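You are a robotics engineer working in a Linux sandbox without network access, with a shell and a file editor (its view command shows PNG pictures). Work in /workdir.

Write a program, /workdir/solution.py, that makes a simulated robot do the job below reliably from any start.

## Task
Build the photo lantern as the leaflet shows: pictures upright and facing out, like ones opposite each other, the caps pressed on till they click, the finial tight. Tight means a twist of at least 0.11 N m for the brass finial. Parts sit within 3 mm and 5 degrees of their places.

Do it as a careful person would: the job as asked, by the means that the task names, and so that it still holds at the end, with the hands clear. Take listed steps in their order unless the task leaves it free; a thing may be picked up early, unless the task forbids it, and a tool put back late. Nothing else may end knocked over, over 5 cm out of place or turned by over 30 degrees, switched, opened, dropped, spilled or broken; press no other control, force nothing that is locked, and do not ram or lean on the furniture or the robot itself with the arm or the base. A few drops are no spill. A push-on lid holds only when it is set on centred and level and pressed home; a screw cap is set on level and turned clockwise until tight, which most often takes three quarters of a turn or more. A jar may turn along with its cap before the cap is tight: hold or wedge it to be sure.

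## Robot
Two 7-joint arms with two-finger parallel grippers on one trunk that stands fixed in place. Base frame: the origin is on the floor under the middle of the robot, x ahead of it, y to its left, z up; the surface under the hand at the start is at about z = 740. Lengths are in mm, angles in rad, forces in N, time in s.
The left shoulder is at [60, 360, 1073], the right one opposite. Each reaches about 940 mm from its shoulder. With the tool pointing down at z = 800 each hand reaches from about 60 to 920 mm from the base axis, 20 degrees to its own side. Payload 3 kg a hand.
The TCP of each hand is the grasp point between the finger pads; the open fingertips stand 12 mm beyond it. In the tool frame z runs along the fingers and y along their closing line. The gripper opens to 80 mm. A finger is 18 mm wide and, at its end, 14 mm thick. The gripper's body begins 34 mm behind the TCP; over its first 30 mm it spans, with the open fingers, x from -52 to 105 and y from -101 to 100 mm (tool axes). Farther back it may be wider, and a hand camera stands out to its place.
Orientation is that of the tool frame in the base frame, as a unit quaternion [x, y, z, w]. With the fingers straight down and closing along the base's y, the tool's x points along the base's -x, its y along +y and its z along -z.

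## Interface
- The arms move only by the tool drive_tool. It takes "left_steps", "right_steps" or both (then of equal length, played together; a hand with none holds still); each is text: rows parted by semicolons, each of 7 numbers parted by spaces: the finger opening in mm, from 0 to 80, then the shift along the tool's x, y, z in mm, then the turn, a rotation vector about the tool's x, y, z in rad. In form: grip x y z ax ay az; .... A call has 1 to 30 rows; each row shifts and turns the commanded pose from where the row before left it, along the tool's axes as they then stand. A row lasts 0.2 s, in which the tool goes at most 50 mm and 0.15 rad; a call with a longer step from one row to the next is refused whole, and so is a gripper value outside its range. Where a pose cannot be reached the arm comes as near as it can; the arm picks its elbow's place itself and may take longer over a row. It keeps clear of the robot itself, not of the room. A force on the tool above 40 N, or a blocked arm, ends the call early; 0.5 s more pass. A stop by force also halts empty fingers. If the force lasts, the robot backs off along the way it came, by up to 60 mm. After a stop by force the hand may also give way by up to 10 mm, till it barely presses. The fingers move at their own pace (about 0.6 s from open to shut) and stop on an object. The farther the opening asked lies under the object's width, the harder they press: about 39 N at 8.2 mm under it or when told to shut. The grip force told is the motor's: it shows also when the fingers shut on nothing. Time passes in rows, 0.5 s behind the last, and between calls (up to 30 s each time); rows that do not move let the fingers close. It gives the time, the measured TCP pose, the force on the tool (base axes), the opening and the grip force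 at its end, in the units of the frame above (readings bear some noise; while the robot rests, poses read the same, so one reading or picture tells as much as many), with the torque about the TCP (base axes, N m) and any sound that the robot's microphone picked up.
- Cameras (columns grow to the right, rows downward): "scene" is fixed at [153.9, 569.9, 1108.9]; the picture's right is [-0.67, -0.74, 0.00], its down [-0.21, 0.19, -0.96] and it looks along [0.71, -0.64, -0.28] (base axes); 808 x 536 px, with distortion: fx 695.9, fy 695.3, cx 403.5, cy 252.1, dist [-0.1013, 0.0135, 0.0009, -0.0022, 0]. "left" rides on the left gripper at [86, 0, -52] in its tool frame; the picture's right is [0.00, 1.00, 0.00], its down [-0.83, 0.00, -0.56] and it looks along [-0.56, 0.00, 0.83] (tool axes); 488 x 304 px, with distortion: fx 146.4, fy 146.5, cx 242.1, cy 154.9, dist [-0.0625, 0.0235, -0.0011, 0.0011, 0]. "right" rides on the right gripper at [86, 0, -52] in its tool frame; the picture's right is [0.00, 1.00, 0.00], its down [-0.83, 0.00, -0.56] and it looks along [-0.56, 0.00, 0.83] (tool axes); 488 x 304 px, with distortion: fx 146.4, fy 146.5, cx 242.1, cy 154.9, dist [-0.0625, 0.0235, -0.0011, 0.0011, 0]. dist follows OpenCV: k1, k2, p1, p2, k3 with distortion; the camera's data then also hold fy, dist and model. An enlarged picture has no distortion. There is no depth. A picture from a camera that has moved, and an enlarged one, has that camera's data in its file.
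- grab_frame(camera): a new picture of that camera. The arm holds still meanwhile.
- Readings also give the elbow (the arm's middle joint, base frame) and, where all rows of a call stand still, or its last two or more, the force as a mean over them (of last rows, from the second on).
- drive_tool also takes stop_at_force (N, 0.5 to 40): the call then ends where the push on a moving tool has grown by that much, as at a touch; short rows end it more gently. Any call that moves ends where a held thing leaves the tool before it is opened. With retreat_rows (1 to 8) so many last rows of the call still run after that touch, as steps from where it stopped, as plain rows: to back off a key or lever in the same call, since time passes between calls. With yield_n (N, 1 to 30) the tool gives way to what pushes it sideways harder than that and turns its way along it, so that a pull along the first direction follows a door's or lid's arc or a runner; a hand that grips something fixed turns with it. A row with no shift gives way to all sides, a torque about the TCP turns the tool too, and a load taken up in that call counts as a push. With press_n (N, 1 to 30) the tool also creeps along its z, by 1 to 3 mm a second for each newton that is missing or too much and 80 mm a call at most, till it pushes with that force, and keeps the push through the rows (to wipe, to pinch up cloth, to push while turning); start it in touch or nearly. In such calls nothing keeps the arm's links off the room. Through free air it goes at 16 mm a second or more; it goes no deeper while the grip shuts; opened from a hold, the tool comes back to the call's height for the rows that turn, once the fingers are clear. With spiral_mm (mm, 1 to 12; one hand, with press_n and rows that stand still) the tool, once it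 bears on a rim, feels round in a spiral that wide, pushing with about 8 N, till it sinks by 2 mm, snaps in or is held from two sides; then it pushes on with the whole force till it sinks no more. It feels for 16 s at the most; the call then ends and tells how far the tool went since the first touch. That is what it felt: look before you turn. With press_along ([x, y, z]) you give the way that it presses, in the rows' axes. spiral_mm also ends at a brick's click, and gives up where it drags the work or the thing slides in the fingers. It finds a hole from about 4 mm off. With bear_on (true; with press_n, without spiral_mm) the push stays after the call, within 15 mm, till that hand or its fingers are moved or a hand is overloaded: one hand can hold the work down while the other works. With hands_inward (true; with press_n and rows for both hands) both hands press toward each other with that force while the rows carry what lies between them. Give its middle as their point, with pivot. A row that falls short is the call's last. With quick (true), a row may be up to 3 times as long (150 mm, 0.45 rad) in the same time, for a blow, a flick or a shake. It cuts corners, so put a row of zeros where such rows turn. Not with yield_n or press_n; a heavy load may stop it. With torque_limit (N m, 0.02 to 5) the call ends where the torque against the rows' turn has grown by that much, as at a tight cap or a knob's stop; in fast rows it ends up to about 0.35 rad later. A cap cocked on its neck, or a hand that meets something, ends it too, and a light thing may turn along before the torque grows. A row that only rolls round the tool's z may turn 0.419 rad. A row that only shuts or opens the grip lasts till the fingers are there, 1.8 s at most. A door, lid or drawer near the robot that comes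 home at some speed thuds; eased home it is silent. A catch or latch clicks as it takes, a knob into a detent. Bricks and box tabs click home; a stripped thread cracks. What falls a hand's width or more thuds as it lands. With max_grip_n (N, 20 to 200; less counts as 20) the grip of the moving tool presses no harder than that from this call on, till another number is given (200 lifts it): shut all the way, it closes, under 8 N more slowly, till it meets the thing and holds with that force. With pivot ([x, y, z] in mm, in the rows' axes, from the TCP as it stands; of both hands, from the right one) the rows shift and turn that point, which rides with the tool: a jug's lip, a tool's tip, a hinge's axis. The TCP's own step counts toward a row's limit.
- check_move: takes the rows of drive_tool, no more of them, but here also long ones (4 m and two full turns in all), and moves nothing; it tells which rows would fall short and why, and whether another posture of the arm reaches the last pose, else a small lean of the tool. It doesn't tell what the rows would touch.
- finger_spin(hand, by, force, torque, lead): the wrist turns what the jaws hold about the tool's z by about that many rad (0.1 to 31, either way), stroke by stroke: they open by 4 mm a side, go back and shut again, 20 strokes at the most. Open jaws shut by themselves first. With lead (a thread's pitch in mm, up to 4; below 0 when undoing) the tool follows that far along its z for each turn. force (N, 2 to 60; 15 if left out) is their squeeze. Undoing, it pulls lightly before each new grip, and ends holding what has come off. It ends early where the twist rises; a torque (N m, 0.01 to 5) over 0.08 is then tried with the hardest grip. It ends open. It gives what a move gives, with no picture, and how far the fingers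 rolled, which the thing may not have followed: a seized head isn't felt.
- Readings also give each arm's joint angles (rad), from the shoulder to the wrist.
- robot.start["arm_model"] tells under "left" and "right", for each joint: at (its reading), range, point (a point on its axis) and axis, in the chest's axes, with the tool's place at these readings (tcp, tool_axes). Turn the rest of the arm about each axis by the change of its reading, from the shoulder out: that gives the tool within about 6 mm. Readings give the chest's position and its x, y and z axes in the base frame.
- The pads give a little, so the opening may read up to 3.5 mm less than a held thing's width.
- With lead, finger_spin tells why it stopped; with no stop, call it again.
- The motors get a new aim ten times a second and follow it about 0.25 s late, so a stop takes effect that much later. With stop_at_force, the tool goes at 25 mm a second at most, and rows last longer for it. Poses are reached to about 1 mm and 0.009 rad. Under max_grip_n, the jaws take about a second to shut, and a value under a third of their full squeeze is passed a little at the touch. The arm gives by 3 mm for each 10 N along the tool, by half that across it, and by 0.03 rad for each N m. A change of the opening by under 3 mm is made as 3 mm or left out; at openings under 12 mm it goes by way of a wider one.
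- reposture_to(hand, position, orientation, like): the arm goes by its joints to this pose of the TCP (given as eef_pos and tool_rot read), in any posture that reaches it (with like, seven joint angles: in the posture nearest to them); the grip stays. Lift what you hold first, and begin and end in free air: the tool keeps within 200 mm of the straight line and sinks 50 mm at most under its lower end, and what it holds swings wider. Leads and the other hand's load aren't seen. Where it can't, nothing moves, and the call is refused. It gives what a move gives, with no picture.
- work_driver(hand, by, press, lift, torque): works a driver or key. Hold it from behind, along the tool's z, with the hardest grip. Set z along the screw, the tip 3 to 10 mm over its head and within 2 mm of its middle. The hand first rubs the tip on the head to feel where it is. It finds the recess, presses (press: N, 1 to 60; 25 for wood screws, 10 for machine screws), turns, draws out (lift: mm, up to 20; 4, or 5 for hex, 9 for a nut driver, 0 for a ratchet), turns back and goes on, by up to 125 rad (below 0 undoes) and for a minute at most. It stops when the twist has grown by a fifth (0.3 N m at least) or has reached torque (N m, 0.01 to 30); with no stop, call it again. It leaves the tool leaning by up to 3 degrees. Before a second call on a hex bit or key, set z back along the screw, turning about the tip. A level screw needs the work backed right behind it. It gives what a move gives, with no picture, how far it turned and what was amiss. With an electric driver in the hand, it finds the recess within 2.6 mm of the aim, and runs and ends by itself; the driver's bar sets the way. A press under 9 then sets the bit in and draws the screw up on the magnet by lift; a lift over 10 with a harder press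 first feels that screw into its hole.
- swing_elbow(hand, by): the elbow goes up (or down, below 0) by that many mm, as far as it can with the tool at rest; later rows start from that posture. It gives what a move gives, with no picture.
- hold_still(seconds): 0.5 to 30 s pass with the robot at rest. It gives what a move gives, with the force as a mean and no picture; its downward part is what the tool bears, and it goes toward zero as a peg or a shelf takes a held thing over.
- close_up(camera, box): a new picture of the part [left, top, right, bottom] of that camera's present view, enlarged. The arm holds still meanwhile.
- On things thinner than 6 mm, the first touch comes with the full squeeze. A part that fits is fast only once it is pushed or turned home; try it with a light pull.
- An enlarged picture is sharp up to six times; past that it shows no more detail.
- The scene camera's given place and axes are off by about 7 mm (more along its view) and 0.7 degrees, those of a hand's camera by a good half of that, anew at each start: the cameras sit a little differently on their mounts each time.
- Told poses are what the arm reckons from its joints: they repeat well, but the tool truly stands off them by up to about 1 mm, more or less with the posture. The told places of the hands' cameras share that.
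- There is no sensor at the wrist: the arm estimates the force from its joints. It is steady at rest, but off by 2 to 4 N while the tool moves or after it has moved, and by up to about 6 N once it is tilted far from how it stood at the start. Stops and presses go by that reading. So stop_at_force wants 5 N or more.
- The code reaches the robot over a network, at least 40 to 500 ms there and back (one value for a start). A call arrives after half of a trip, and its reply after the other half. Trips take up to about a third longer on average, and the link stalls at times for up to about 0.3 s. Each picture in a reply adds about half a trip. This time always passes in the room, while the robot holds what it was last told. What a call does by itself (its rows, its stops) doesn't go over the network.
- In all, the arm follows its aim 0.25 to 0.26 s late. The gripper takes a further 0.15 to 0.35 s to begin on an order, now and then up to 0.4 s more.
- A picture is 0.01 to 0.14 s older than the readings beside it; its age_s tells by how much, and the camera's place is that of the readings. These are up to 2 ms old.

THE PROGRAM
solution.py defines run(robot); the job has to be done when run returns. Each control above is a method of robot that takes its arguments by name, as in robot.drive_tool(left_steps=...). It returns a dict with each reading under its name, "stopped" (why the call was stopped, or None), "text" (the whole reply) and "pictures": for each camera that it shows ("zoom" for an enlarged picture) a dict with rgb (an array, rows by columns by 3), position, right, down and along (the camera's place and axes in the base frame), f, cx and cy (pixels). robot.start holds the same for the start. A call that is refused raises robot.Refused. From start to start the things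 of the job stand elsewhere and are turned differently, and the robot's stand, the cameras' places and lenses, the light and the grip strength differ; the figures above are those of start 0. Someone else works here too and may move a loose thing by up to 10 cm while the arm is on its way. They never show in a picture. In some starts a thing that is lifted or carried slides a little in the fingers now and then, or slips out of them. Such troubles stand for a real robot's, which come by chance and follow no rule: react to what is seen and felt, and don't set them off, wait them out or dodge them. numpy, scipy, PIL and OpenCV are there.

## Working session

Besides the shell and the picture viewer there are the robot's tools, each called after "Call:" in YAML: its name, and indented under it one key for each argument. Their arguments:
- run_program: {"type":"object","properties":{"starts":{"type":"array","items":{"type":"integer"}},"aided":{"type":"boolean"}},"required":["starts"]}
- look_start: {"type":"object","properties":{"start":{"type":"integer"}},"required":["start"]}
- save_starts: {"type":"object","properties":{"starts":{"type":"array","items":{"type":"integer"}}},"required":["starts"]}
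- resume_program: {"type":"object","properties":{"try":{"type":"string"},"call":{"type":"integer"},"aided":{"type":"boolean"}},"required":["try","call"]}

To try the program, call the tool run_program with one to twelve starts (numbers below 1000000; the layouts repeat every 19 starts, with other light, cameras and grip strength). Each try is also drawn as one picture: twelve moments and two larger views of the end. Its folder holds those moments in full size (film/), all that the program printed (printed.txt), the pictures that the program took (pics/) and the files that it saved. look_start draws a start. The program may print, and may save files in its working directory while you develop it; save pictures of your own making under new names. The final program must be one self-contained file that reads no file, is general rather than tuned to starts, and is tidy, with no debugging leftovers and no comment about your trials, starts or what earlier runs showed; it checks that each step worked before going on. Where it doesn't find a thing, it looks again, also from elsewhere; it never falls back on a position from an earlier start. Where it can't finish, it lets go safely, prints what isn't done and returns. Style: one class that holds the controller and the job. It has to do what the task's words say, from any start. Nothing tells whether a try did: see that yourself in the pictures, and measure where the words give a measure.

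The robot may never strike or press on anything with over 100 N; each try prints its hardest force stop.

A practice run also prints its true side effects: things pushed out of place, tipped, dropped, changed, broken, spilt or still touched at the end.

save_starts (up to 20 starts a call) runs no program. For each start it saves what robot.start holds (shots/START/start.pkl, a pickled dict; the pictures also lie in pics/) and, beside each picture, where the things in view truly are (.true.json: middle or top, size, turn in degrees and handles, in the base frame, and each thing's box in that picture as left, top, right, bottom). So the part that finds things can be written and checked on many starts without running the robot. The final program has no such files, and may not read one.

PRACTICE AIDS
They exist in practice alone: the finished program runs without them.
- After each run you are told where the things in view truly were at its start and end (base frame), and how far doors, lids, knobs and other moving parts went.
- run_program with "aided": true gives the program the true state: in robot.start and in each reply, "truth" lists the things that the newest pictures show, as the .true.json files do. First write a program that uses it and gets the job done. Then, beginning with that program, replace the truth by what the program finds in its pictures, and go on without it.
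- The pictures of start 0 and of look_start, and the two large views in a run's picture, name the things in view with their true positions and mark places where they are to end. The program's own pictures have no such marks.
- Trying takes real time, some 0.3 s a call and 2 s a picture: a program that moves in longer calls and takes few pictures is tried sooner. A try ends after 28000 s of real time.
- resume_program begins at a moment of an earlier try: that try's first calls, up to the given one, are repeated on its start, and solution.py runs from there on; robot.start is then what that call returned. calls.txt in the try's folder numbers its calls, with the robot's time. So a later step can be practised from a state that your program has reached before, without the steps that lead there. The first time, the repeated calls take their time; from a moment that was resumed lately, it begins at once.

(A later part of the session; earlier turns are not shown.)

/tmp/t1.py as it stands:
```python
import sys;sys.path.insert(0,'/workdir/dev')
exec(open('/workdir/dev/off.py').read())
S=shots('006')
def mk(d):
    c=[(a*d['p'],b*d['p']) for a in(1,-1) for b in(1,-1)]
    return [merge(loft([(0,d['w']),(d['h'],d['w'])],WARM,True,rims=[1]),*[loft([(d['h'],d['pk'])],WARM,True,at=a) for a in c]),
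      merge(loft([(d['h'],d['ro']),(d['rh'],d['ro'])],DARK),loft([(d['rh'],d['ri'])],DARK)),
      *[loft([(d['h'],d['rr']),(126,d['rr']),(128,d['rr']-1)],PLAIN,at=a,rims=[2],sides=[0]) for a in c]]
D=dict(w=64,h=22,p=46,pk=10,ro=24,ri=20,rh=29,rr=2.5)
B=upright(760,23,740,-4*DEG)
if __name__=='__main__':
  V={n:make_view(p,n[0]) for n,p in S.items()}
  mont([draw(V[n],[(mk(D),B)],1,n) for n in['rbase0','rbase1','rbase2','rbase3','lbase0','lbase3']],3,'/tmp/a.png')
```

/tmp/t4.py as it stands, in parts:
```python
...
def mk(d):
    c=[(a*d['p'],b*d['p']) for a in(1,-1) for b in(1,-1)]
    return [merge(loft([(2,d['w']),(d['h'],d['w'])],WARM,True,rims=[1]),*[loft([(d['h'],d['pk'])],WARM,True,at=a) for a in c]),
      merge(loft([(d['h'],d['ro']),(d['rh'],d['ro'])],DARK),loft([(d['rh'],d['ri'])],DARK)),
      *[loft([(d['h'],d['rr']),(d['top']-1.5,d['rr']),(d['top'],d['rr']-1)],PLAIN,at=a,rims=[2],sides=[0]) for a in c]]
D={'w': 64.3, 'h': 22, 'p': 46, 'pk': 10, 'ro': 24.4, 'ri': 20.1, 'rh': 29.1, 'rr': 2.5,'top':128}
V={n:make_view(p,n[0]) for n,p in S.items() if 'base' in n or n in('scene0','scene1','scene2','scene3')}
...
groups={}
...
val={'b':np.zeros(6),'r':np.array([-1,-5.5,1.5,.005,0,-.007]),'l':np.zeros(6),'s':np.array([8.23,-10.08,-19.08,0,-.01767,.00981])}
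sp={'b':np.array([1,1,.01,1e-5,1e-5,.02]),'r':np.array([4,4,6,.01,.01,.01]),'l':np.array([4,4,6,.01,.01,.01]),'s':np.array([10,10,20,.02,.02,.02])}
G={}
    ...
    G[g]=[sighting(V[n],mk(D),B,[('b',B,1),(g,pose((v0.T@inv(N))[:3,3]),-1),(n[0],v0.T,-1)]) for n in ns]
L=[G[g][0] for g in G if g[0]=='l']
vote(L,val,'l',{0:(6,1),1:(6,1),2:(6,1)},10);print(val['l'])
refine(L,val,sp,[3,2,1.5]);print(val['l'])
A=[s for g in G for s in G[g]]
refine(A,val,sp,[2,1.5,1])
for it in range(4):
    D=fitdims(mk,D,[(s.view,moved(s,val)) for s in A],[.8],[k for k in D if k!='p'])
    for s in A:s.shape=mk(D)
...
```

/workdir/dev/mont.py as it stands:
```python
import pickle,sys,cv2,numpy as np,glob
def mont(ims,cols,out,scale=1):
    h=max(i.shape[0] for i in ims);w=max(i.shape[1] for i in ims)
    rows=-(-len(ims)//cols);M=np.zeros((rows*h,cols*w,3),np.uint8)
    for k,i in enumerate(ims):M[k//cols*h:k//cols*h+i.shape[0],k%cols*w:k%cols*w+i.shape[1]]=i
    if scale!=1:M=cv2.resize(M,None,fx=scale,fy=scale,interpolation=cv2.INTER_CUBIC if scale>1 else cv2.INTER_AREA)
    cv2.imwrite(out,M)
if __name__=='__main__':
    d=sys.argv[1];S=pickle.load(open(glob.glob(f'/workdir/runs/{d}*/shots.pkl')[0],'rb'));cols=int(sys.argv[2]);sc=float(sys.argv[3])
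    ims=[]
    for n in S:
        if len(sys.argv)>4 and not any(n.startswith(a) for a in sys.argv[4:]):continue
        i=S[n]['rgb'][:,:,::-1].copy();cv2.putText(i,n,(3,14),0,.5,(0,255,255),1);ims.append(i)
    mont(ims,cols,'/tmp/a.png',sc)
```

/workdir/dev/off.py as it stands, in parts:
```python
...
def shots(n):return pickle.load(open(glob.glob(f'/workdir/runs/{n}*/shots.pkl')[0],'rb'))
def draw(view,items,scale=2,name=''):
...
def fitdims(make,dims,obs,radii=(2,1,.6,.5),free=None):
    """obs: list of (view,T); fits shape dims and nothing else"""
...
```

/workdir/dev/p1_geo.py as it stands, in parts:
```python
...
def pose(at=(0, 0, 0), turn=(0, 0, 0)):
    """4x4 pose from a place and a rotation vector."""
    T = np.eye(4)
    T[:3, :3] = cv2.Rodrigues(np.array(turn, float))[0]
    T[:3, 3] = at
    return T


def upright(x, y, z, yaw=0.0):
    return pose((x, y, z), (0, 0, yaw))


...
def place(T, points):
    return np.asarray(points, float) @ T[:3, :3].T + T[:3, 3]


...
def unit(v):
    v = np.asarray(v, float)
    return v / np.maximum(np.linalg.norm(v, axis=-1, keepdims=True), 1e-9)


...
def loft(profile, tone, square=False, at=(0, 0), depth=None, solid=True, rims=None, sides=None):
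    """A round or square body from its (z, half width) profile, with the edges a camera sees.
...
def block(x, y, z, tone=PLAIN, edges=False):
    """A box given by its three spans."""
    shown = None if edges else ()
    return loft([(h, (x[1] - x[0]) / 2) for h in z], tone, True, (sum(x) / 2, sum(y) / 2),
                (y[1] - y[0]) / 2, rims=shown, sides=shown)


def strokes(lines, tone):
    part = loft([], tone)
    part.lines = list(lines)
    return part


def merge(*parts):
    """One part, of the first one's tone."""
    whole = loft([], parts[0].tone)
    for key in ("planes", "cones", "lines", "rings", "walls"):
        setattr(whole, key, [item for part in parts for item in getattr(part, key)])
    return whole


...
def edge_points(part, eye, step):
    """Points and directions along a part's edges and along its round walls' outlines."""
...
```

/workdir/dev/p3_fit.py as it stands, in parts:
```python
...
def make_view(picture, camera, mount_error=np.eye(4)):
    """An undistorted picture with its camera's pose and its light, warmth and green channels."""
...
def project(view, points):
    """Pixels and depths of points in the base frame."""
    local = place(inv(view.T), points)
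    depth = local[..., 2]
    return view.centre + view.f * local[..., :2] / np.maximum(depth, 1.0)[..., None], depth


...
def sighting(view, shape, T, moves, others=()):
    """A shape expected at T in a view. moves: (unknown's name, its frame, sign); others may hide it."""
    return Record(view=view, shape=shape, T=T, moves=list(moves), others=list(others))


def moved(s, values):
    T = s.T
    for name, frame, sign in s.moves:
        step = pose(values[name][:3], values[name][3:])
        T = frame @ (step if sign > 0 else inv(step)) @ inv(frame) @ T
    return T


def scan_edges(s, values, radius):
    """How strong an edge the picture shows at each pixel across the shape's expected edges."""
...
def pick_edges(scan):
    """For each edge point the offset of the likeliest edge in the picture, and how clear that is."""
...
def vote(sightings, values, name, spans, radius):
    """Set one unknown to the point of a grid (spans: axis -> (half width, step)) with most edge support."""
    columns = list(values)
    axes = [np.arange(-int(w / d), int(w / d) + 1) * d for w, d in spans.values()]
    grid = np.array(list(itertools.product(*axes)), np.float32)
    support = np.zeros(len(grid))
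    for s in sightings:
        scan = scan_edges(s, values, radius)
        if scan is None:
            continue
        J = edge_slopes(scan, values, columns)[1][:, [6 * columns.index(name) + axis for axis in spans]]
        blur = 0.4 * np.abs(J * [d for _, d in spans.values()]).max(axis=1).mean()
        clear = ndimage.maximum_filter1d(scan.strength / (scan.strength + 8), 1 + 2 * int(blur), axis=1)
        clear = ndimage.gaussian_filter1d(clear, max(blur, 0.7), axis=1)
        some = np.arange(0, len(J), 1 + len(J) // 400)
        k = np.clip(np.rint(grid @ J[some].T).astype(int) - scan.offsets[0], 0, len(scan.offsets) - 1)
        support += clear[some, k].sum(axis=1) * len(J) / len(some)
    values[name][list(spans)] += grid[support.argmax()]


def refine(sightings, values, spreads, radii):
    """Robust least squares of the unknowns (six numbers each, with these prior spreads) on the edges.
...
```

```bash
cd /workdir; python3 - <<'EOF'
s=open('/tmp/t4.py').read()
s=s.replace("D={'w': 64.3, 'h': 22, 'p': 46, 'pk': 10, 'ro': 24.4, 'ri': 20.1, 'rh': 29.1, 'rr': 2.5,'top':128}","D={'w': 64, 'h': 24, 'p': 45.1, 'pk': 9.8, 'ro': 24, 'ri': 19.7, 'rh': 31.1, 'rr': 2.5,'top':128};B=upright(760,23,740,-4.4*DEG)")
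a=s.index("L=[G[g][0]");b=s.index("A=[s for g")
s=s[:a]+"""for c,w in(('l',10),('r',10),('s',24)):
    val[c][:]=0
    L=[G[g][0] for g in G if g[0]==c]
    vote(L,val,c,{0:(w,1),1:(w,1),2:(w*1.5,3)},w*1.6);print(val[c])
    refine(L,val,{**sp,'b':np.zeros(6)},[3,2,1.5,1]);print(val[c])
"""+s[b:]
s=s.replace("if k!='p'","if k not in('w','top')").replace("'b':np.array([1,1,.01,","'b':np.array([1,1,1,")
open('/tmp/t4.py','w').write(s)
EOF
python3 /tmp/t4.py; python3 /tmp/t4.py tcp | tail -13
```

```text
[ 0.  1. -9.  0.  0.  0.]
[ -1.38   1.26 -10.01   0.     0.    -0.01]
[-1. -5.  3.  0.  0.  0.]
[ 0.07 -4.63  3.97  0.   -0.   -0.  ]
[ -8. -10.  -3.   0.   0.   0.]
[ 2.51 -6.12 -5.38  0.   -0.01  0.01]
{'w': 64.0, 'h': 23.9, 'p': 45.05, 'pk': 9.7, 'ro': 23.89, 'ri': 19.73, 'rh': 31.24, 'rr': 2.47, 'top': 128.0}
b [ 0.55  0.15 -3.05 -0.   -0.    4.31] 
r [-0.58 -2.62  2.19  0.24 -0.79 -4.24] 
l [-1.39 -2.26 -6.19 -4.25  3.36 -8.05] 
s [  5.5   -3.53  -3.06   4.28 -15.19  10.46] 
rbase0 [-0.68  0.12  0.07 -0.05  0.34 -0.09] 0.29
rbase1 [-0.46 -0.11 -0.17 -0.14  0.32  0.04] 0.22
rbase2 [-0.05 -0.33  0.15 -0.21  0.06  0.16] 0.26
rbase3 [ 0.7  -0.24  0.27 -0.   -0.5  -0.11] 0.23
lbase0 [ 0.26 -0.05  0.37  0.46 -0.2   0.54] 0.97
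lbase1 [-0.12  0.3  -0.2   0.07  0.41 -1.02] 0.67
lbase2 [ 0.39 -0.02  0.21  0.27 -0.1   0.6 ] 0.94
lbase3 [-0.1   0.31 -0.42 -0.22  0.22 -0.19] 0.8
scene [-0. -0.  0.  0. -0.  0.] 0.99
b [-0.69 -0.2  -2.78 -0.    0.    3.16] 
r [-0.29 -3.37  2.17 -1.62 -1.2  -3.  ] 
l [-1.27 -3.87 -5.97 -8.95  0.85 -5.83] 
s [  5.6   -3.48  -3.77   4.36 -14.08  10.78] 
rbase0 [-0.48  0.03  0.59 -0.02 -0.03  0.  ] 0.3
rbase1 [-0.16  0.03  0.29  0.19 -0.01 -0.08] 0.21
rbase2 [-0.   -0.33  0.49 -0.23 -0.2   0.19] 0.26
rbase3 [ 0.73  0.06 -1.15  0.03  0.49 -0.11] 0.26
lbase0 [ 0.33 -0.11  0.12  0.05 -0.04 -0.19] 0.79
lbase1 [-0.36  0.11  0.41  0.2  -0.03 -0.46] 0.84
lbase2 [-0.28  0.03  0.06  0.11 -0.22 -0.05] 0.89
lbase3 [ 0.29  0.19 -0.57 -0.35  0.05  0.63] 0.63
scene [-0. -0.  0.  0. -0.  0.] 0.99
```

```bash
cd /workdir; cat > /tmp/t5.py <<'EOF'
exec(open('/tmp/t4.py').read().split("val={'b'")[0])
D={'w': 64.0, 'h': 24, 'p': 45, 'pk': 9.7, 'ro': 23.9, 'ri': 19.7, 'rh': 31.2, 'rr': 2.5, 'top': 128.0}
for g,ns in groups.items():
    v0=V[ns[0]];val={'c':np.zeros(6)}
    sg=[sighting(V[n],mk(D),B,[('c',v0.T,-1)]) for n in ns]
    w=20 if g=='scene' else 10
    vote(sg[:1],val,'c',{0:(w,1),1:(w,1),2:(w*1.5,3)},w*1.6)
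    sp={'c':np.array([8,8,12,.03,.03,.03])}
    # rotate about the base, so that turns and shifts are nearly independent
    refine(sg[:1],val,sp,[3,3,2,2]);refine(sg,val,sp,[3,2,2,1.5,1,1,.8])
    print(g,val['c']*[1,1,1,1e3,1e3,1e3],np.round([s.share for s in sg],2))
EOF
python3 /tmp/t5.py
```

```text
rbase0 [ 0.2  -5.45  4.36  1.38 -4.36 -0.78] [0.97 0.99 1.   0.99 1.   0.96 1.   0.94 0.99]
rbase1 [ 0.92 -4.91  4.65  2.96 -3.15 -0.92] [1.   0.99 0.87 0.96 1.   1.   1.   0.98 1.  ]
rbase2 [-0.58 -5.08  4.55  0.62 -4.01 -1.89] [1.   1.   1.   0.99 0.77 0.98 1.   0.98 1.  ]
rbase3 [-0.06 -4.74  4.12  2.63 -4.49 -2.04] [1.   0.99 0.79 1.   0.81 0.98 1.   0.99 1.  ]
lbase0 [-1.52  0.45 -9.45 -0.65  3.55 -4.92] [1.   1.   0.91 0.99 1.   0.93 1.   0.93 1.  ]
lbase1 [-2.65 -0.31 -9.78 -2.26  4.47 -4.39] [1.   0.99 1.   0.98 0.83 1.   1.   1.   1.  ]
lbase2 [-1.32  1.29 -8.86  0.08  3.17 -4.98] [0.98 0.98 0.89 0.98 1.   0.99 1.   0.96 0.98]
lbase3 [-1.41  1.03 -9.5   0.24  3.49 -5.87] [1.   1.   0.88 1.   0.9  0.99 1.   1.   1.  ]
scene [  2.39  -6.07  -3.38   4.55 -11.    11.68] [0.92 0.98 0.96 0.97]
```

```bash
cd /workdir; python3 - <<'EOF'
s=open('dev/p3_fit.py').read()
s=s.replace("""    columns = list(values)
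    spread =""","""    columns = [name for name in values if any(name == move[0] for s in sightings for move in s.moves)]
    spread =""")
open('dev/p3_fit.py','w').write(s)
s=open('/tmp/t4.py').read()
s=s.replace("'p': 45.1, 'pk': 9.8","'p': 45, 'pk': 9.7")
open('/tmp/t4.py','w').write(s)
EOF
python3 /tmp/t4.py | tail -14; python3 /tmp/t4.py tcp | tail -13
```

```text
{'w': 64.0, 'h': 23.92, 'p': 45.05, 'pk': 9.78, 'ro': 23.9, 'ri': 19.76, 'rh': 31.27, 'rr': 2.48, 'top': 128.0}
b [ 0.76 -0.25 -0.65  0.    0.    2.31] 
r [-0.55 -5.09  5.16  1.93 -2.44 -3.06] 
l [-2.3   0.57 -8.69 -0.61  5.3  -6.71] 
s [  4.07  -6.02  -3.4    4.24 -13.28  11.05] 
rbase0 [ 0.    0.02 -0.02 -0.18 -0.19 -0.24] 0.99
rbase1 [-0.51 -0.24 -0.21 -0.33  0.72  0.07] 0.98
rbase2 [ 0.22 -0.39  0.1  -0.5  -0.3   0.11] 0.97
rbase3 [-0.09 -0.26  0.11 -0.26  0.18 -0.02] 0.95
lbase0 [ 0.09  0.09  0.03 -0.2  -0.16 -0.04] 0.98
lbase1 [-0.26  0.53  0.04  0.12 -0.49  0.15] 0.98
lbase2 [ 0.45  0.16 -0.05 -0.22 -0.17 -0.28] 0.97
lbase3 [ 0.04  0.13  0.05 -0.07  0.22  0.2 ] 0.97
scene [-0. -0.  0.  0. -0.  0.] 0.99
b [-0.36 -0.3  -0.52  0.    0.    2.3 ] 
r [-0.16 -4.74  4.67  1.94 -2.45 -3.07] 
l [-2.61  0.15 -9.25 -0.77  5.27 -6.72] 
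s [  4.79  -5.9   -4.25   4.24 -13.27  11.06] 
rbase0 [-0.03  0.02  0.17 -0.15 -0.25 -0.23] 0.99
rbase1 [ 0.03 -0.2  -0.17 -0.36  0.56  0.01] 0.98
rbase2 [ 0.15 -0.14  0.02 -0.41 -0.22  0.12] 0.97
rbase3 [ 0.02  0.09 -0.02 -0.16  0.14  0.05] 0.95
lbase0 [ 0.   -0.04 -0.08 -0.23 -0.06 -0.07] 0.98
lbase1 [-0.15  0.15 -0.03 -0.15 -0.55  0.14] 0.98
lbase2 [ 0.01  0.13 -0.07 -0.28  0.09 -0.24] 0.97
lbase3 [ 0.01  0.02  0.22 -0.13  0.14  0.19] 0.97
scene [-0. -0.  0.  0. -0.  0.] 0.99
```

```bash
cd /workdir; cat > /tmp/t6.py <<'EOF'
import sys;sys.path.insert(0,'/workdir/dev')
exec(open('/workdir/dev/off.py').read())
S=shots('006')
N=pose((86,0,-52));N[:3,:3]=Rotation.from_matrix(np.array([[0,1,0],[-.8268,0,-.5625],[-.5625,0,.8268]]).T).as_matrix()
CAL={'right':[-0.16,-4.74,4.67,1.94,-2.45,-3.07],'left':[-2.61,0.15,-9.25,-0.77,5.27,-6.72],'scene':[4.79,-5.9,-4.25,4.24,-13.27,11.06]}
CAL={k:pose(v[:3],np.array(v[3:])/1e3) for k,v in CAL.items()}
def view(n):
    p=S[n];st=p['state']
    if n.startswith('scene'):return make_view(p,'scene',CAL['scene'])
    h=min(('left','right'),key=lambda h:np.linalg.norm(np.array(st[h+'_eef_pos'])-p['position']))
    v=make_view(p,h);T=v.told@inv(N);T[:3,3]=st[h+'_eef_pos'];v.tool=T;v.T=T@N@CAL[h];v.g=st[h+'_width'];return v
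def back(v,px,T,axis,val):
    U=inv(T)@v.T;d=U[:3,:3]@np.r_[(np.array(px)-v.centre)/v.f,1];o=U[:3,3];return o+d*(val-o[axis])/d[axis]
def tri(pairs):
    A=0;b=0
    for U,v,px in pairs:
        d=unit(U[:3,:3]@np.r_[(np.array(px)-v.centre)/v.f,1]);M=np.eye(3)-np.outer(d,d);A=A+M;b=b+M@U[:3,3]
    return np.linalg.solve(A,b)
if __name__=='__main__':
    v0=view('rfing0_0');v8=view('rfing80_1')
    for nm,a,b in[('pad tip outer',(808-488+488-488+0,0),None)][:0]:pass
    U0=inv(v0.tool)@v0.T;U8=pose((0,-v8.g/2,0))@inv(v8.tool)@v8.T
    for nm,a,b in[('pad tip outer',(320,64),(276,69)),('pad rear outer',(332,200),(351,203)),('far rear',(311,282),(286,283)),('white tip',(364,65),(322,71)),('shank',(398,203),(414,205)),('shank in',(318,202),(339,205))]:
        print(nm,tri([(U0,v0,a),(U8,v8,b)]))
    print(back(v0,(249,117),v0.tool,0,9),back(v0,(249,242),v0.tool,0,0))
    def grid(n,x0,y0,x1,y1,s=3):
        im=cv2.resize(np.clip(S[n]['rgb'][y0:y1,x0:x1,::-1]*1.0,0,255).astype(np.uint8),None,fx=s,fy=s,interpolation=cv2.INTER_CUBIC)
        return (255*(im/255.)**.6).astype(np.uint8)
    mont([grid('rfing0_0',100,40,400,300,2),grid('rfing80_1',140,40,440,300,2),grid('lfing0_0',100,20,400,280,2)],3,'/tmp/a.png',.8)
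EOF
python3 /tmp/t6.py
```

```text
pad tip outer [10.13  7.9   8.94]
pad rear outer [11.2   7.85 -6.75]
far rear [-5.3   6.59 -7.01]
white tip [10.58 12.8   8.45]
shank [10.7  14.24 -6.71]
shank in [11.36  6.48 -7.03]
[ 9.   -0.13  3.13] [ 0.   -0.09 -5.44]
```

View /tmp/a.png

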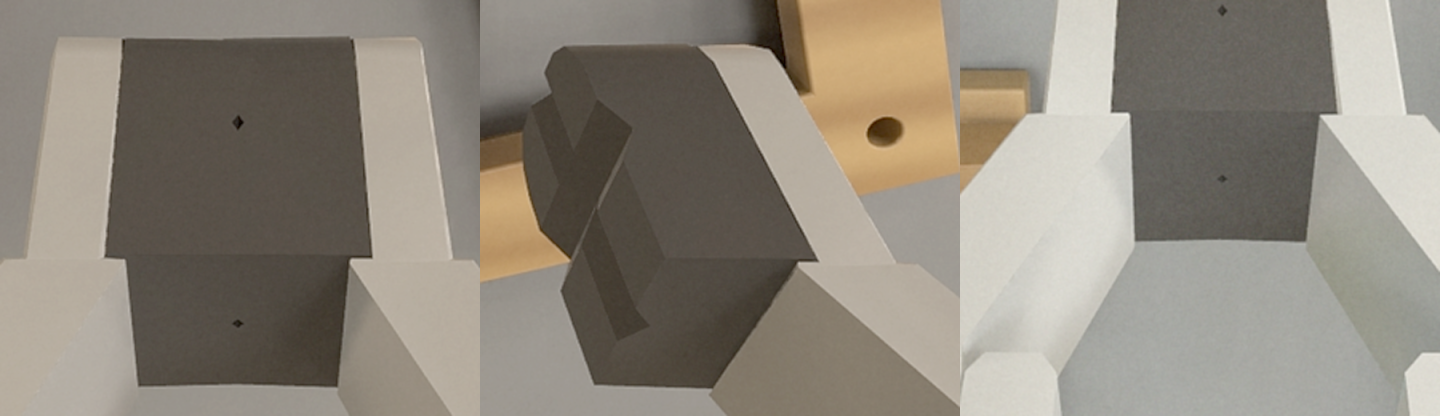

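```bash
cd /workdir; cat > /tmp/t7.py <<'EOF'
exec(open('/tmp/t6.py').read().split("if __name__")[0])
# triangulate corner points from the two fingers at two openings, per hand, by edge fits
def mk(d,g,s):
    y=lambda v:s*(g/2+v)
    L=[((d['a'],y(d['t']),d['z0']+1),(d['a'],y(d['t']),d['z1']-2)),
       ((d['a']-1,y(2.5),d['z1']),(d['a']-1,y(6.5),d['z1'])),
       ((-d['b'],y(1),d['z0']),(-d['b'],y(5.5),d['z0'])),
       ((d['a']-1,y(d['t3']),d['z0']),(-d['b']+1,y(d['t3']),d['z0'])),
       ((d['a'],y(d['t2']),d['z0']+1),(d['a'],y(d['t2']),d['z1']-2)),
       ((d['a'],y(9),d['z0']),(d['a'],y(12),d['z0']))]
    return [strokes(L[:5],PLAIN)]
D=dict(a=8.8,b=8.8,t=7.6,t2=12.6,t3=6.4,z0=-6.3,z1=10)
for h in 'rl':
    obs=[(view(f'{h}fing{g}_{s}'),s) for g in(80,40) for s in(1,-1)]
    d=dict(D)
    for rad in(1.5,1,.6,.4,.4):
        Js=[];ms=[];ws=[];keys=list(d)
        for v,s in obs:
            sc=scan_edges(sighting(v,mk(d,v.g,s),v.tool,[]),{},rad);off,cl=pick_edges(sc);J=[]
            from scipy.spatial import cKDTree
            for k in keys:
                P,W=edge_points(mk({**d,k:d[k]+.05},v.g,s)[0],None,.1)
                i=cKDTree(P).query(sc.local)[1];e=P[i]-sc.local;e-=(e*W[i]).sum(1)[:,None]*W[i]
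                J.append(((project(v,place(v.tool,sc.local+e))[0]-sc.pixels)*sc.normal).sum(1)/.05)
            Js.append(np.array(J).T);ms.append(off);ws.append(np.c_[cl,sc.reach])
        J=np.vstack(Js);m=np.concatenate(ms);w=np.vstack(ws);x=np.zeros(len(keys))
        for t in(.5,.3,.2):
            W=w[:,0]/(1+((m-J@x)/np.maximum(t*w[:,1],.6))**2);x=np.linalg.solve(J.T@(J*W[:,None])+np.eye(len(keys))*1,J.T@(m*W))
        for k,q in zip(keys,x):d[k]+=q
    print(h,{k:round(float(q),2) for k,q in d.items()},np.median(abs(m-J@x)),[v.g for v,s in obs])
    if h=='r':ims=[]
    ims+=[draw(v,[(mk(d,v.g,s),v.tool)],1) for v,s in obs]
mont(ims,4,'/tmp/a.png',.8)
EOF
python3 /tmp/t7.py
```

```text
r {'a': 8.6, 'b': 8.67, 't': 9.57, 't2': 14.43, 't3': 8.41, 'z0': -5.47, 'z1': 10.8} 1.1403484168685936 [80.1, 80.1, 40.0, 40.0]
l {'a': 9.71, 'b': 7.46, 't': 6.87, 't2': 13.95, 't3': 7.9, 'z0': -6.15, 'z1': 10.0} 0.9209135959032141 [80.1, 80.1, 40.0, 40.0]
```

View /tmp/a.png

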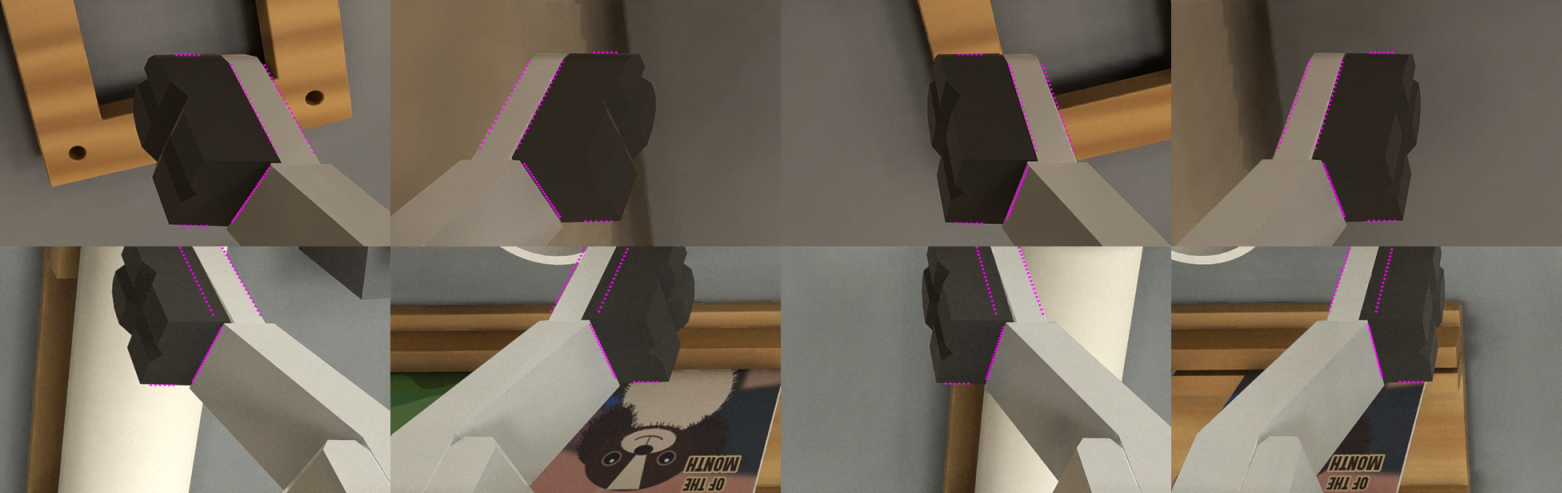

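```bash
cd /workdir; cat > /tmp/t8.py <<'EOF'
exec(open('/tmp/t6.py').read().split("if __name__")[0])
import json
for i in range(7,13):
    p=json.load(open(f'/workdir/runs/002_start0/pics/{i:03d}_zoom.json'));p['rgb']=cv2.imread(f'/workdir/runs/002_start0/pics/{i:03d}_zoom.png')[:,:,::-1];p['state']=None;S[f'sceneB{i}']=p
Z=739.5
J={
'light':(lambda d:[loft([(0,d['r']),(d['h']-.7,d['r']),(d['h'],d['r']-.7)],PALE,rims=[1,2],sides=[0])],dict(r=19,h=20),(678,147,0),['light0','light1','tube1','sceneB12']),
'tube':(lambda d:[merge(loft([(0,d['r']),(d['h'],d['r'])],PALE,rims=[1]),loft([(d['h'],d['ri'])],PALE))],dict(r=28,h=70,ri=24.7),(638,288,0),['tube0','tube1','pane4','sceneB12']),
'cap':(lambda d:[loft([(0,d['r']),(d['h'],d['r']),(d['t'],d['rt'])],WARM)],dict(r=7.5,h=12,t=15,rt=4),(641,-40,0),['cap0','cap1','sceneB9','sceneB10']),
'finial':(lambda d:[loft([(0,d['r']),(d['h'],d['r']),(d['h'],d['r1']),(d['h2'],d['r2']),(d['h3'],d['r3']),(d['h4'],d['r4'])],WARM,rims=[0,1,4,5])],dict(r=12,h=10,r1=9,h2=15,r2=3.5,h3=21,r3=7,h4=28,r4=3.5),(672,-118,0),['finial0','finial1','finial2','finial3','sceneB9','sceneB10']),
'roof':(lambda d:[merge(loft([(0,d['s']),(d['h0'],d['s']),(d['h0'],d['w']),(d['h1'],d['w']),(d['h2'],d['w2'])],DARK,True,rims=[0,2,3]),loft([(d['h2'],d['r']),(d['h3'],d['r'])],DARK,rims=[1])),loft([(d['h3'],d['rs']),(d['h4'],d['rs'])],PLAIN,rims=[1])],dict(s=31,h0=5,w=36.5,h1=8,h2=30,w2=11,r=10,h3=44,rs=2.8,h4=53),(755,-146,-22),['roof0','roof1','roof2','roof3','sceneB9','sceneB7']),
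'frame':(lambda d:[merge(loft([(d['h0'],d['w']),(d['h'],d['w'])],WARM,True),loft([(d['h'],d['wi'])],WARM,True),*[loft([(d['h'],d['r'])],WARM,at=(a*d['p'],b*d['p'])) for a in(1,-1) for b in(1,-1)])],dict(w=58,h0=8,h=16,wi=32,r=3.3,p=45),(718,-317,16),['frame0','frame1','frame2','sceneB9']),
'post':(lambda d:[loft([(12,d['e']),(12+d['c'],d['w']),(d['h']-d['c'],d['w']),(d['h'],d['e'])],DARK,True,rims=[])],dict(w=9,e=8,c=3,h=104),(873,-204,3),['post0','post1','post2','post3','sceneB8','scene4']),
'pane':(lambda d:[block((-d['t'],d['t']),(-d['w'],d['w']),(22,d['h']),PLAIN,True)],dict(t=1,w=39.5,h=94),(749,199,1),['pane0','pane2','pane4','sceneB11']),
}
ims=[]
for name,(mk,D,(x,y,a),ns) in J.items():
    if len(sys.argv)>1 and name not in sys.argv[1:]:continue
    T=upright(x,y,Z,a*DEG);V=[view(n) for n in ns];val={'t':np.zeros(6),'s':np.zeros(6)};sp={'t':np.array([5,5,0,0,0,.05]),'s':np.array([2,2,0,0,0,0])}
    if name=='pane':sp['t'][4]=.05
    sg=[sighting(v,mk(D),T,[('t',T,1)]+([('s',v.T,-1)] if v.camera=='scene' else [])) for v in V]
    vote([s for s in sg if s.view.camera!='scene'],val,'t',{0:(12,.5),1:(12,.5)},18)
    vote([s for s in sg if s.view.camera=='scene'],val,'s',{0:(3,.5),1:(3,.5)},5)
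    for rad in(2,1.5,1,.7,.5,.5):
        refine(sg,val,sp,[rad]);D=fitdims(mk,D,[(s.view,moved(s,val)) for s in sg],[rad])
        for s in sg:s.shape=mk(D)
    print(name,D,val['t'],val['s'][:2],np.round([s.share for s in sg],2))
    for s in ([sg[-2]] if name in('finial','roof','post') else [sg[-1]]):
        v=s.view;U=moved(s,val);c=project(v,place(U,[0,0,{'post':60,'pane':60,'tube':35,'roof':25}.get(name,12)]))[0];w=int({'cap':14,'finial':22,'light':28,'roof':55,'frame':85}.get(name,60)*v.f/np.linalg.norm(v.T[:3,3]-U[:3,3]))
        im=draw(v,[(s.shape,U)],3);im=cv2.getRectSubPix(im,(6*w,6*w),tuple(3*c));ims.append(cv2.resize(im,(380,380),interpolation=cv2.INTER_AREA))
mont(ims,4,'/tmp/a.png')
EOF
python3 /tmp/t8.py
```

```text
light {'r': 19.08, 'h': 20.48} [1.09 0.11 0.   0.   0.   0.  ] [-1.23  1.31] [0.98 0.38 0.16 0.88]
tube {'r': 28.07, 'h': 70.13, 'ri': 24.92} [-0.24 -0.16  0.    0.    0.    0.  ] [-0.07  0.26] [0.97 0.96 0.97 0.87]
cap {'r': 7.37, 'h': 12.07, 't': 15.16, 'rt': 3.95} [-0.39  0.7   0.    0.    0.    0.  ] [-0.25  0.33] [0.93 1.   1.   1.  ]
finial {'r': 11.91, 'h': 10.14, 'r1': 8.99, 'h2': 13.18, 'r2': 5.11, 'h3': 20.25, 'r3': 7.21, 'h4': 26.16, 'r4': 3.53} [2.32 2.26 0.   0.   0.   0.  ] [-0.13  0.17] [0.79 0.74 0.65 0.86 0.92 0.91]
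roof {'s': 31.04, 'h0': 5.24, 'w': 36.49, 'h1': 10.27, 'h2': 30.12, 'w2': 11.08, 'r': 10.78, 'h3': 44.92, 'rs': 2.88, 'h4': 52.14} [-0.57  0.44  0.    0.    0.   -0.  ] [ 1.89 -2.68] [0.57 0.79 0.77 0.64 0.44 0.52]
frame {'w': 57.96, 'h0': 8.59, 'h': 15.91, 'wi': 33.08, 'r': 3.05, 'p': 45.05} [ 0.02  0.06 -0.   -0.    0.    0.  ] [ 0.08 -0.06] [1. 1. 1. 1.]
post {'w': 9.01, 'e': 8.19, 'c': 2.93, 'h': 104.53} [ 0.36  0.09  0.   -0.   -0.   -0.01] [ 0.33 -0.25] [1.   1.   1.   1.   0.78 0.78]
pane {'t': 1.25, 'w': 38.84, 'h': 94.1} [ 0.67 -0.66  0.    0.   -0.03  0.01] [0.11 0.31] [0.8  0.95 0.73 0.79]
```

View /tmp/a.png

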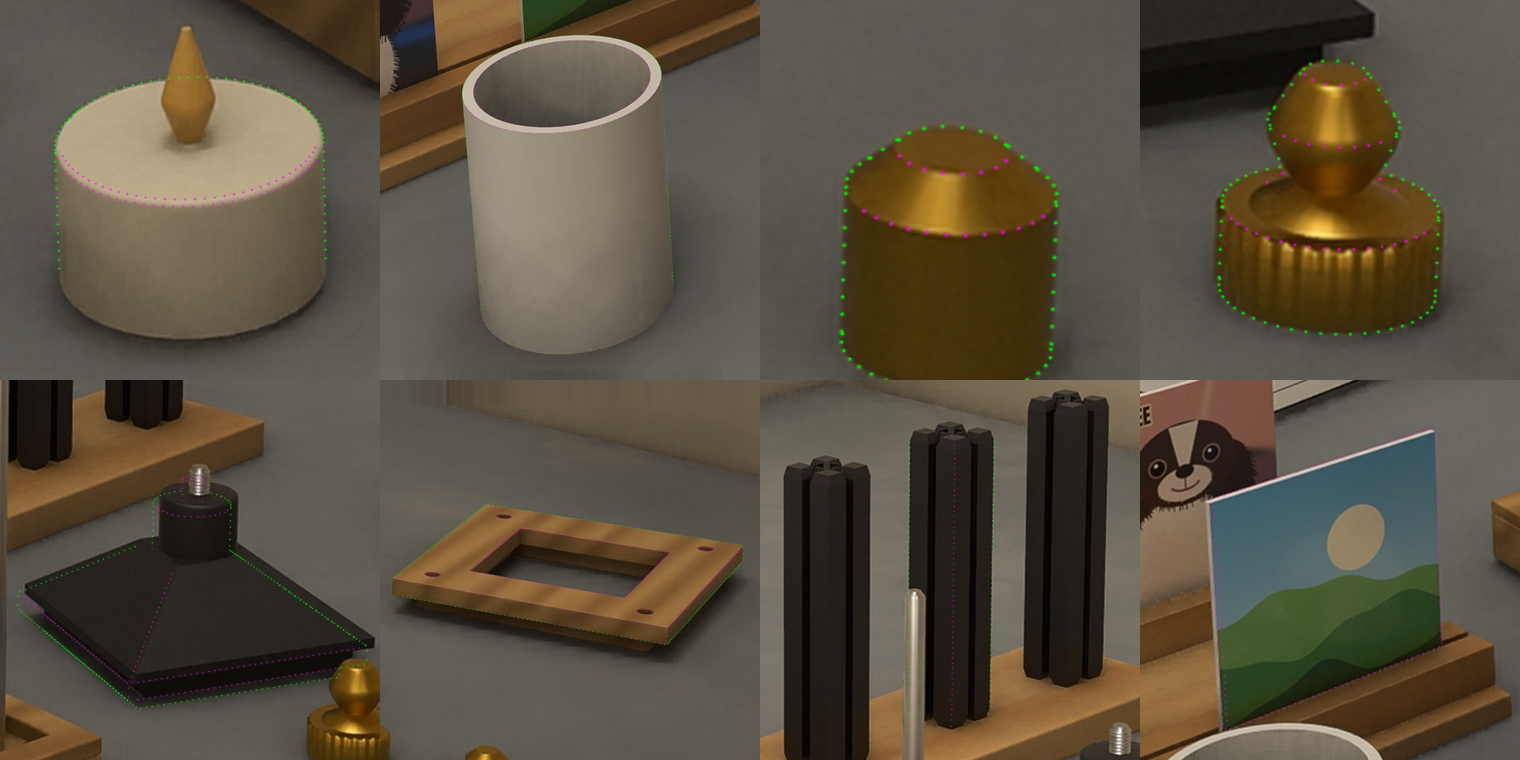

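```bash
cd /workdir; sed -i 's/dict(s=31,h0=5,w=36.5,h1=8,h2=30,w2=11,r=10,h3=44,rs=2.8,h4=53)/dict(s=32,h0=7,w=36.5,h1=10,h2=30,w2=11,r=10.8,h3=45,rs=2.8,h4=53)/; s/dict(r=19,h=20)/dict(r=19,h=19)/; s/dict(t=1,w=39.5,h=94)/dict(t=1.2,w=39.5,h=94.5)/; s/(749,199,1)/(749.5,198.5,1.5)/' /tmp/t8.py; sed -i "s/T=upright(x,y,Z,a\*DEG);/T=upright(x,y,Z,a*DEG)@pose(turn=(0,-.03*(name=='pane'),0));/; s/{0:(3,.5),1:(3,.5)},5/{0:(1,.25),1:(1,.25)},3/" /tmp/t8.py; python3 /tmp/t8.py roof light pane
```

```text
light {'r': 19.08, 'h': 19.65} [1.95 0.17 0.   0.   0.   0.  ] [-1.79  1.79] [0.93 0.24 0.05 0.88]
roof {'s': 30.29, 'h0': 7.27, 'w': 36.51, 'h1': 10.26, 'h2': 30.09, 'w2': 11.06, 'r': 10.81, 'h3': 44.9, 'rs': 2.92, 'h4': 51.98} [-0.61  0.4   0.    0.    0.   -0.  ] [-0.01 -0.09] [0.82 0.81 0.82 0.66 0.98 0.98]
pane {'t': 1.16, 'w': 39.35, 'h': 94.45} [ 0.39  0.17  0.   -0.   -0.   -0.01] [0.51 0.05] [0.8  0.9  0.7  0.98]
```

View /tmp/a.png

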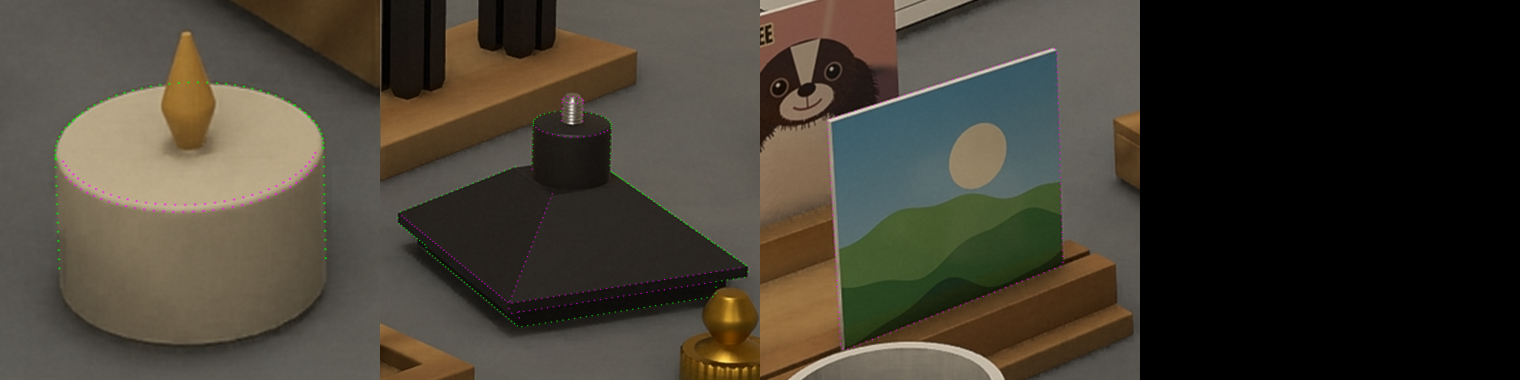

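```bash
cd /workdir; sed -i 's/dict(r=19,h=19)/dict(r=19,h=22.5)/' /tmp/t8.py; python3 /tmp/t8.py light
python3 - <<'EOF'
import sys,pickle,numpy as np,cv2
sys.path.insert(0,'/workdir/dev')
from mont import mont
ims=[]
for s in (0,1,3,5,7,9,12,15):
    p=pickle.load(open(f'/workdir/shots/{s}/start.pkl','rb'))['pictures']['left']
    Y,X=np.meshgrid(np.arange(550,-550,-2.5),np.arange(1150,480,-2.5))
    P=np.stack([X,Y,0*X+740],-1)-p['position'];x=P@p['right']/(P@p['along']);y=P@p['down']/(P@p['along']);r2=x*x+y*y;k=1-.0625*r2+.0235*r2*r2
    im=cv2.remap(p['rgb'][:,:,::-1],(p['cx']+p['f']*x*k).astype('f4'),(p['cy']+p['f']*y*k).astype('f4'),cv2.INTER_LINEAR)
    for xx in(900,950,1000):cv2.line(im,(0,int((1150-xx)/2.5)),(440,int((1150-xx)/2.5)),(0,0,255),1)
    cv2.putText(im,str(s),(3,14),0,.5,(0,255,255),1);ims.append(im)
mont(ims,4,'/tmp/a.png')
EOF
```

```text
light {'r': 18.89, 'h': 22.52} [-0.59  0.04  0.    0.    0.    0.  ] [-0.17  0.  ] [0.98 0.91 0.84 0.89]
```

View /tmp/a.png

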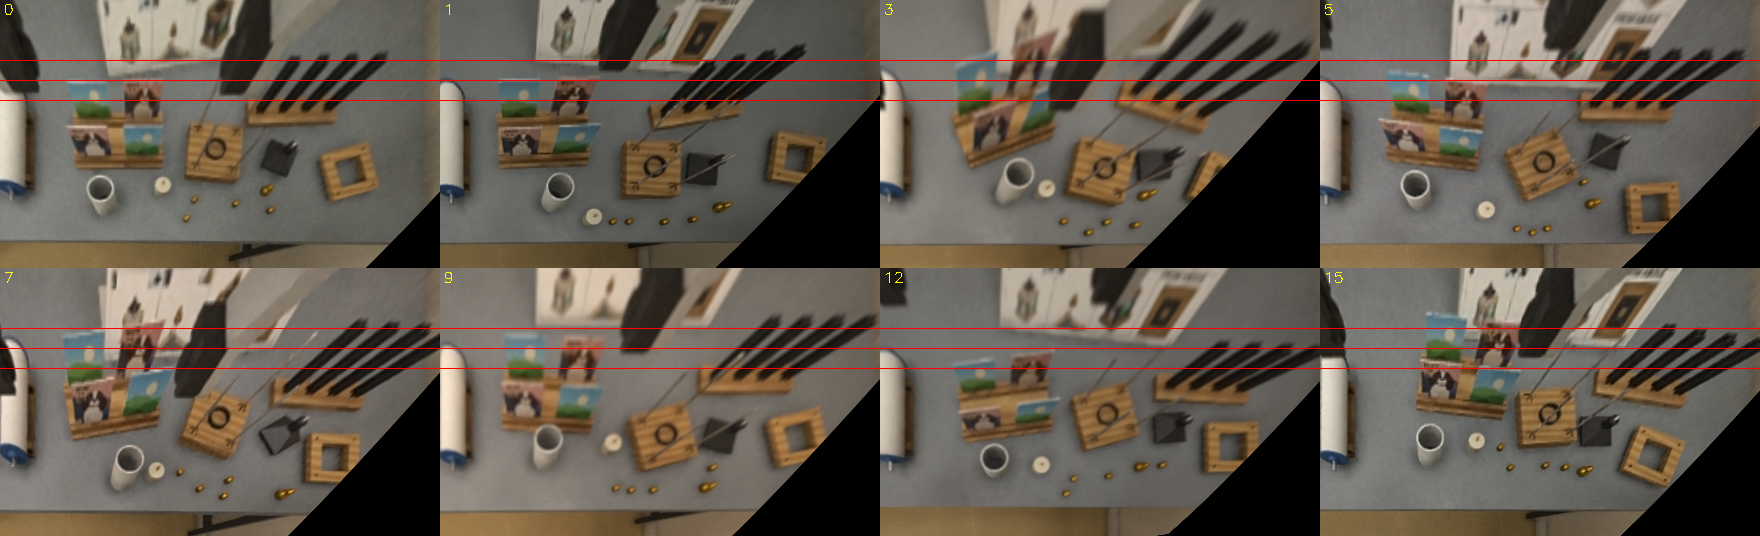

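```bash
cd /workdir; cat > /tmp/t9.py <<'EOF'
exec(open('/tmp/t6.py').read().split("if __name__")[0])
import json
from scipy.optimize import least_squares
def Z(i):
    p=json.load(open(f'/workdir/runs/002_start0/pics/{i:03d}_zoom.json'));p['rgb']=cv2.imread(f'/workdir/runs/002_start0/pics/{i:03d}_zoom.png')[:,:,::-1];return make_view(p,'scene',CAL['scene'])
v=Z(6)
obs=[((1,1),(82,85)),((-1,1),(609,27)),((-1,0),(758,377)),((1,.05),(262,495))]
def f(x):
    T=upright(x[0],x[1],740,x[2])@pose(turn=(0,x[3],0))
    return np.concatenate([project(v,place(T,[0,a*x[4],(b if b in(0,1) else x[6])*x[5]]))[0]-p for (a,b),p in obs])
r=least_squares(f,[960,150,0,.5,190,280,.05]);print(r.x,r.fun)
v=Z(11)
for nm,px,z in[('rack nearL',(233,518),740),('rack nearR',(741,304),740),('rack farL',(81,378),740),('rail top',(215,452),762),('rail top R',(729,254),762)]:print(nm,back(v,px,np.eye(4),2,z))
v=Z(8)
for nm,px,z in[('prack',(73,452),752),('prack',(664,331),752),('prack',(588,304),752)]:print(nm,back(v,px,np.eye(4),2,z))
EOF
python3 /tmp/t9.py
```

```text
[993.9   73.46   0.22   0.5  212.72 303.43   0.16] [ 2.85  1.67 -2.54 -2.88  2.07 -0.9  -2.5   1.07]
rack nearL [728.91 360.55 740.  ]
rack nearR [733.79 145.53 740.  ]
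rack farL [857.73 364.72 740.  ]
rail top [735.98 361.19 762.  ]
rail top R [736.88 148.19 762.  ]
prack [895.78 -64.01 752.  ]
prack [ 846.33 -284.77  752.  ]
prack [ 883.61 -288.82  752.  ]
```

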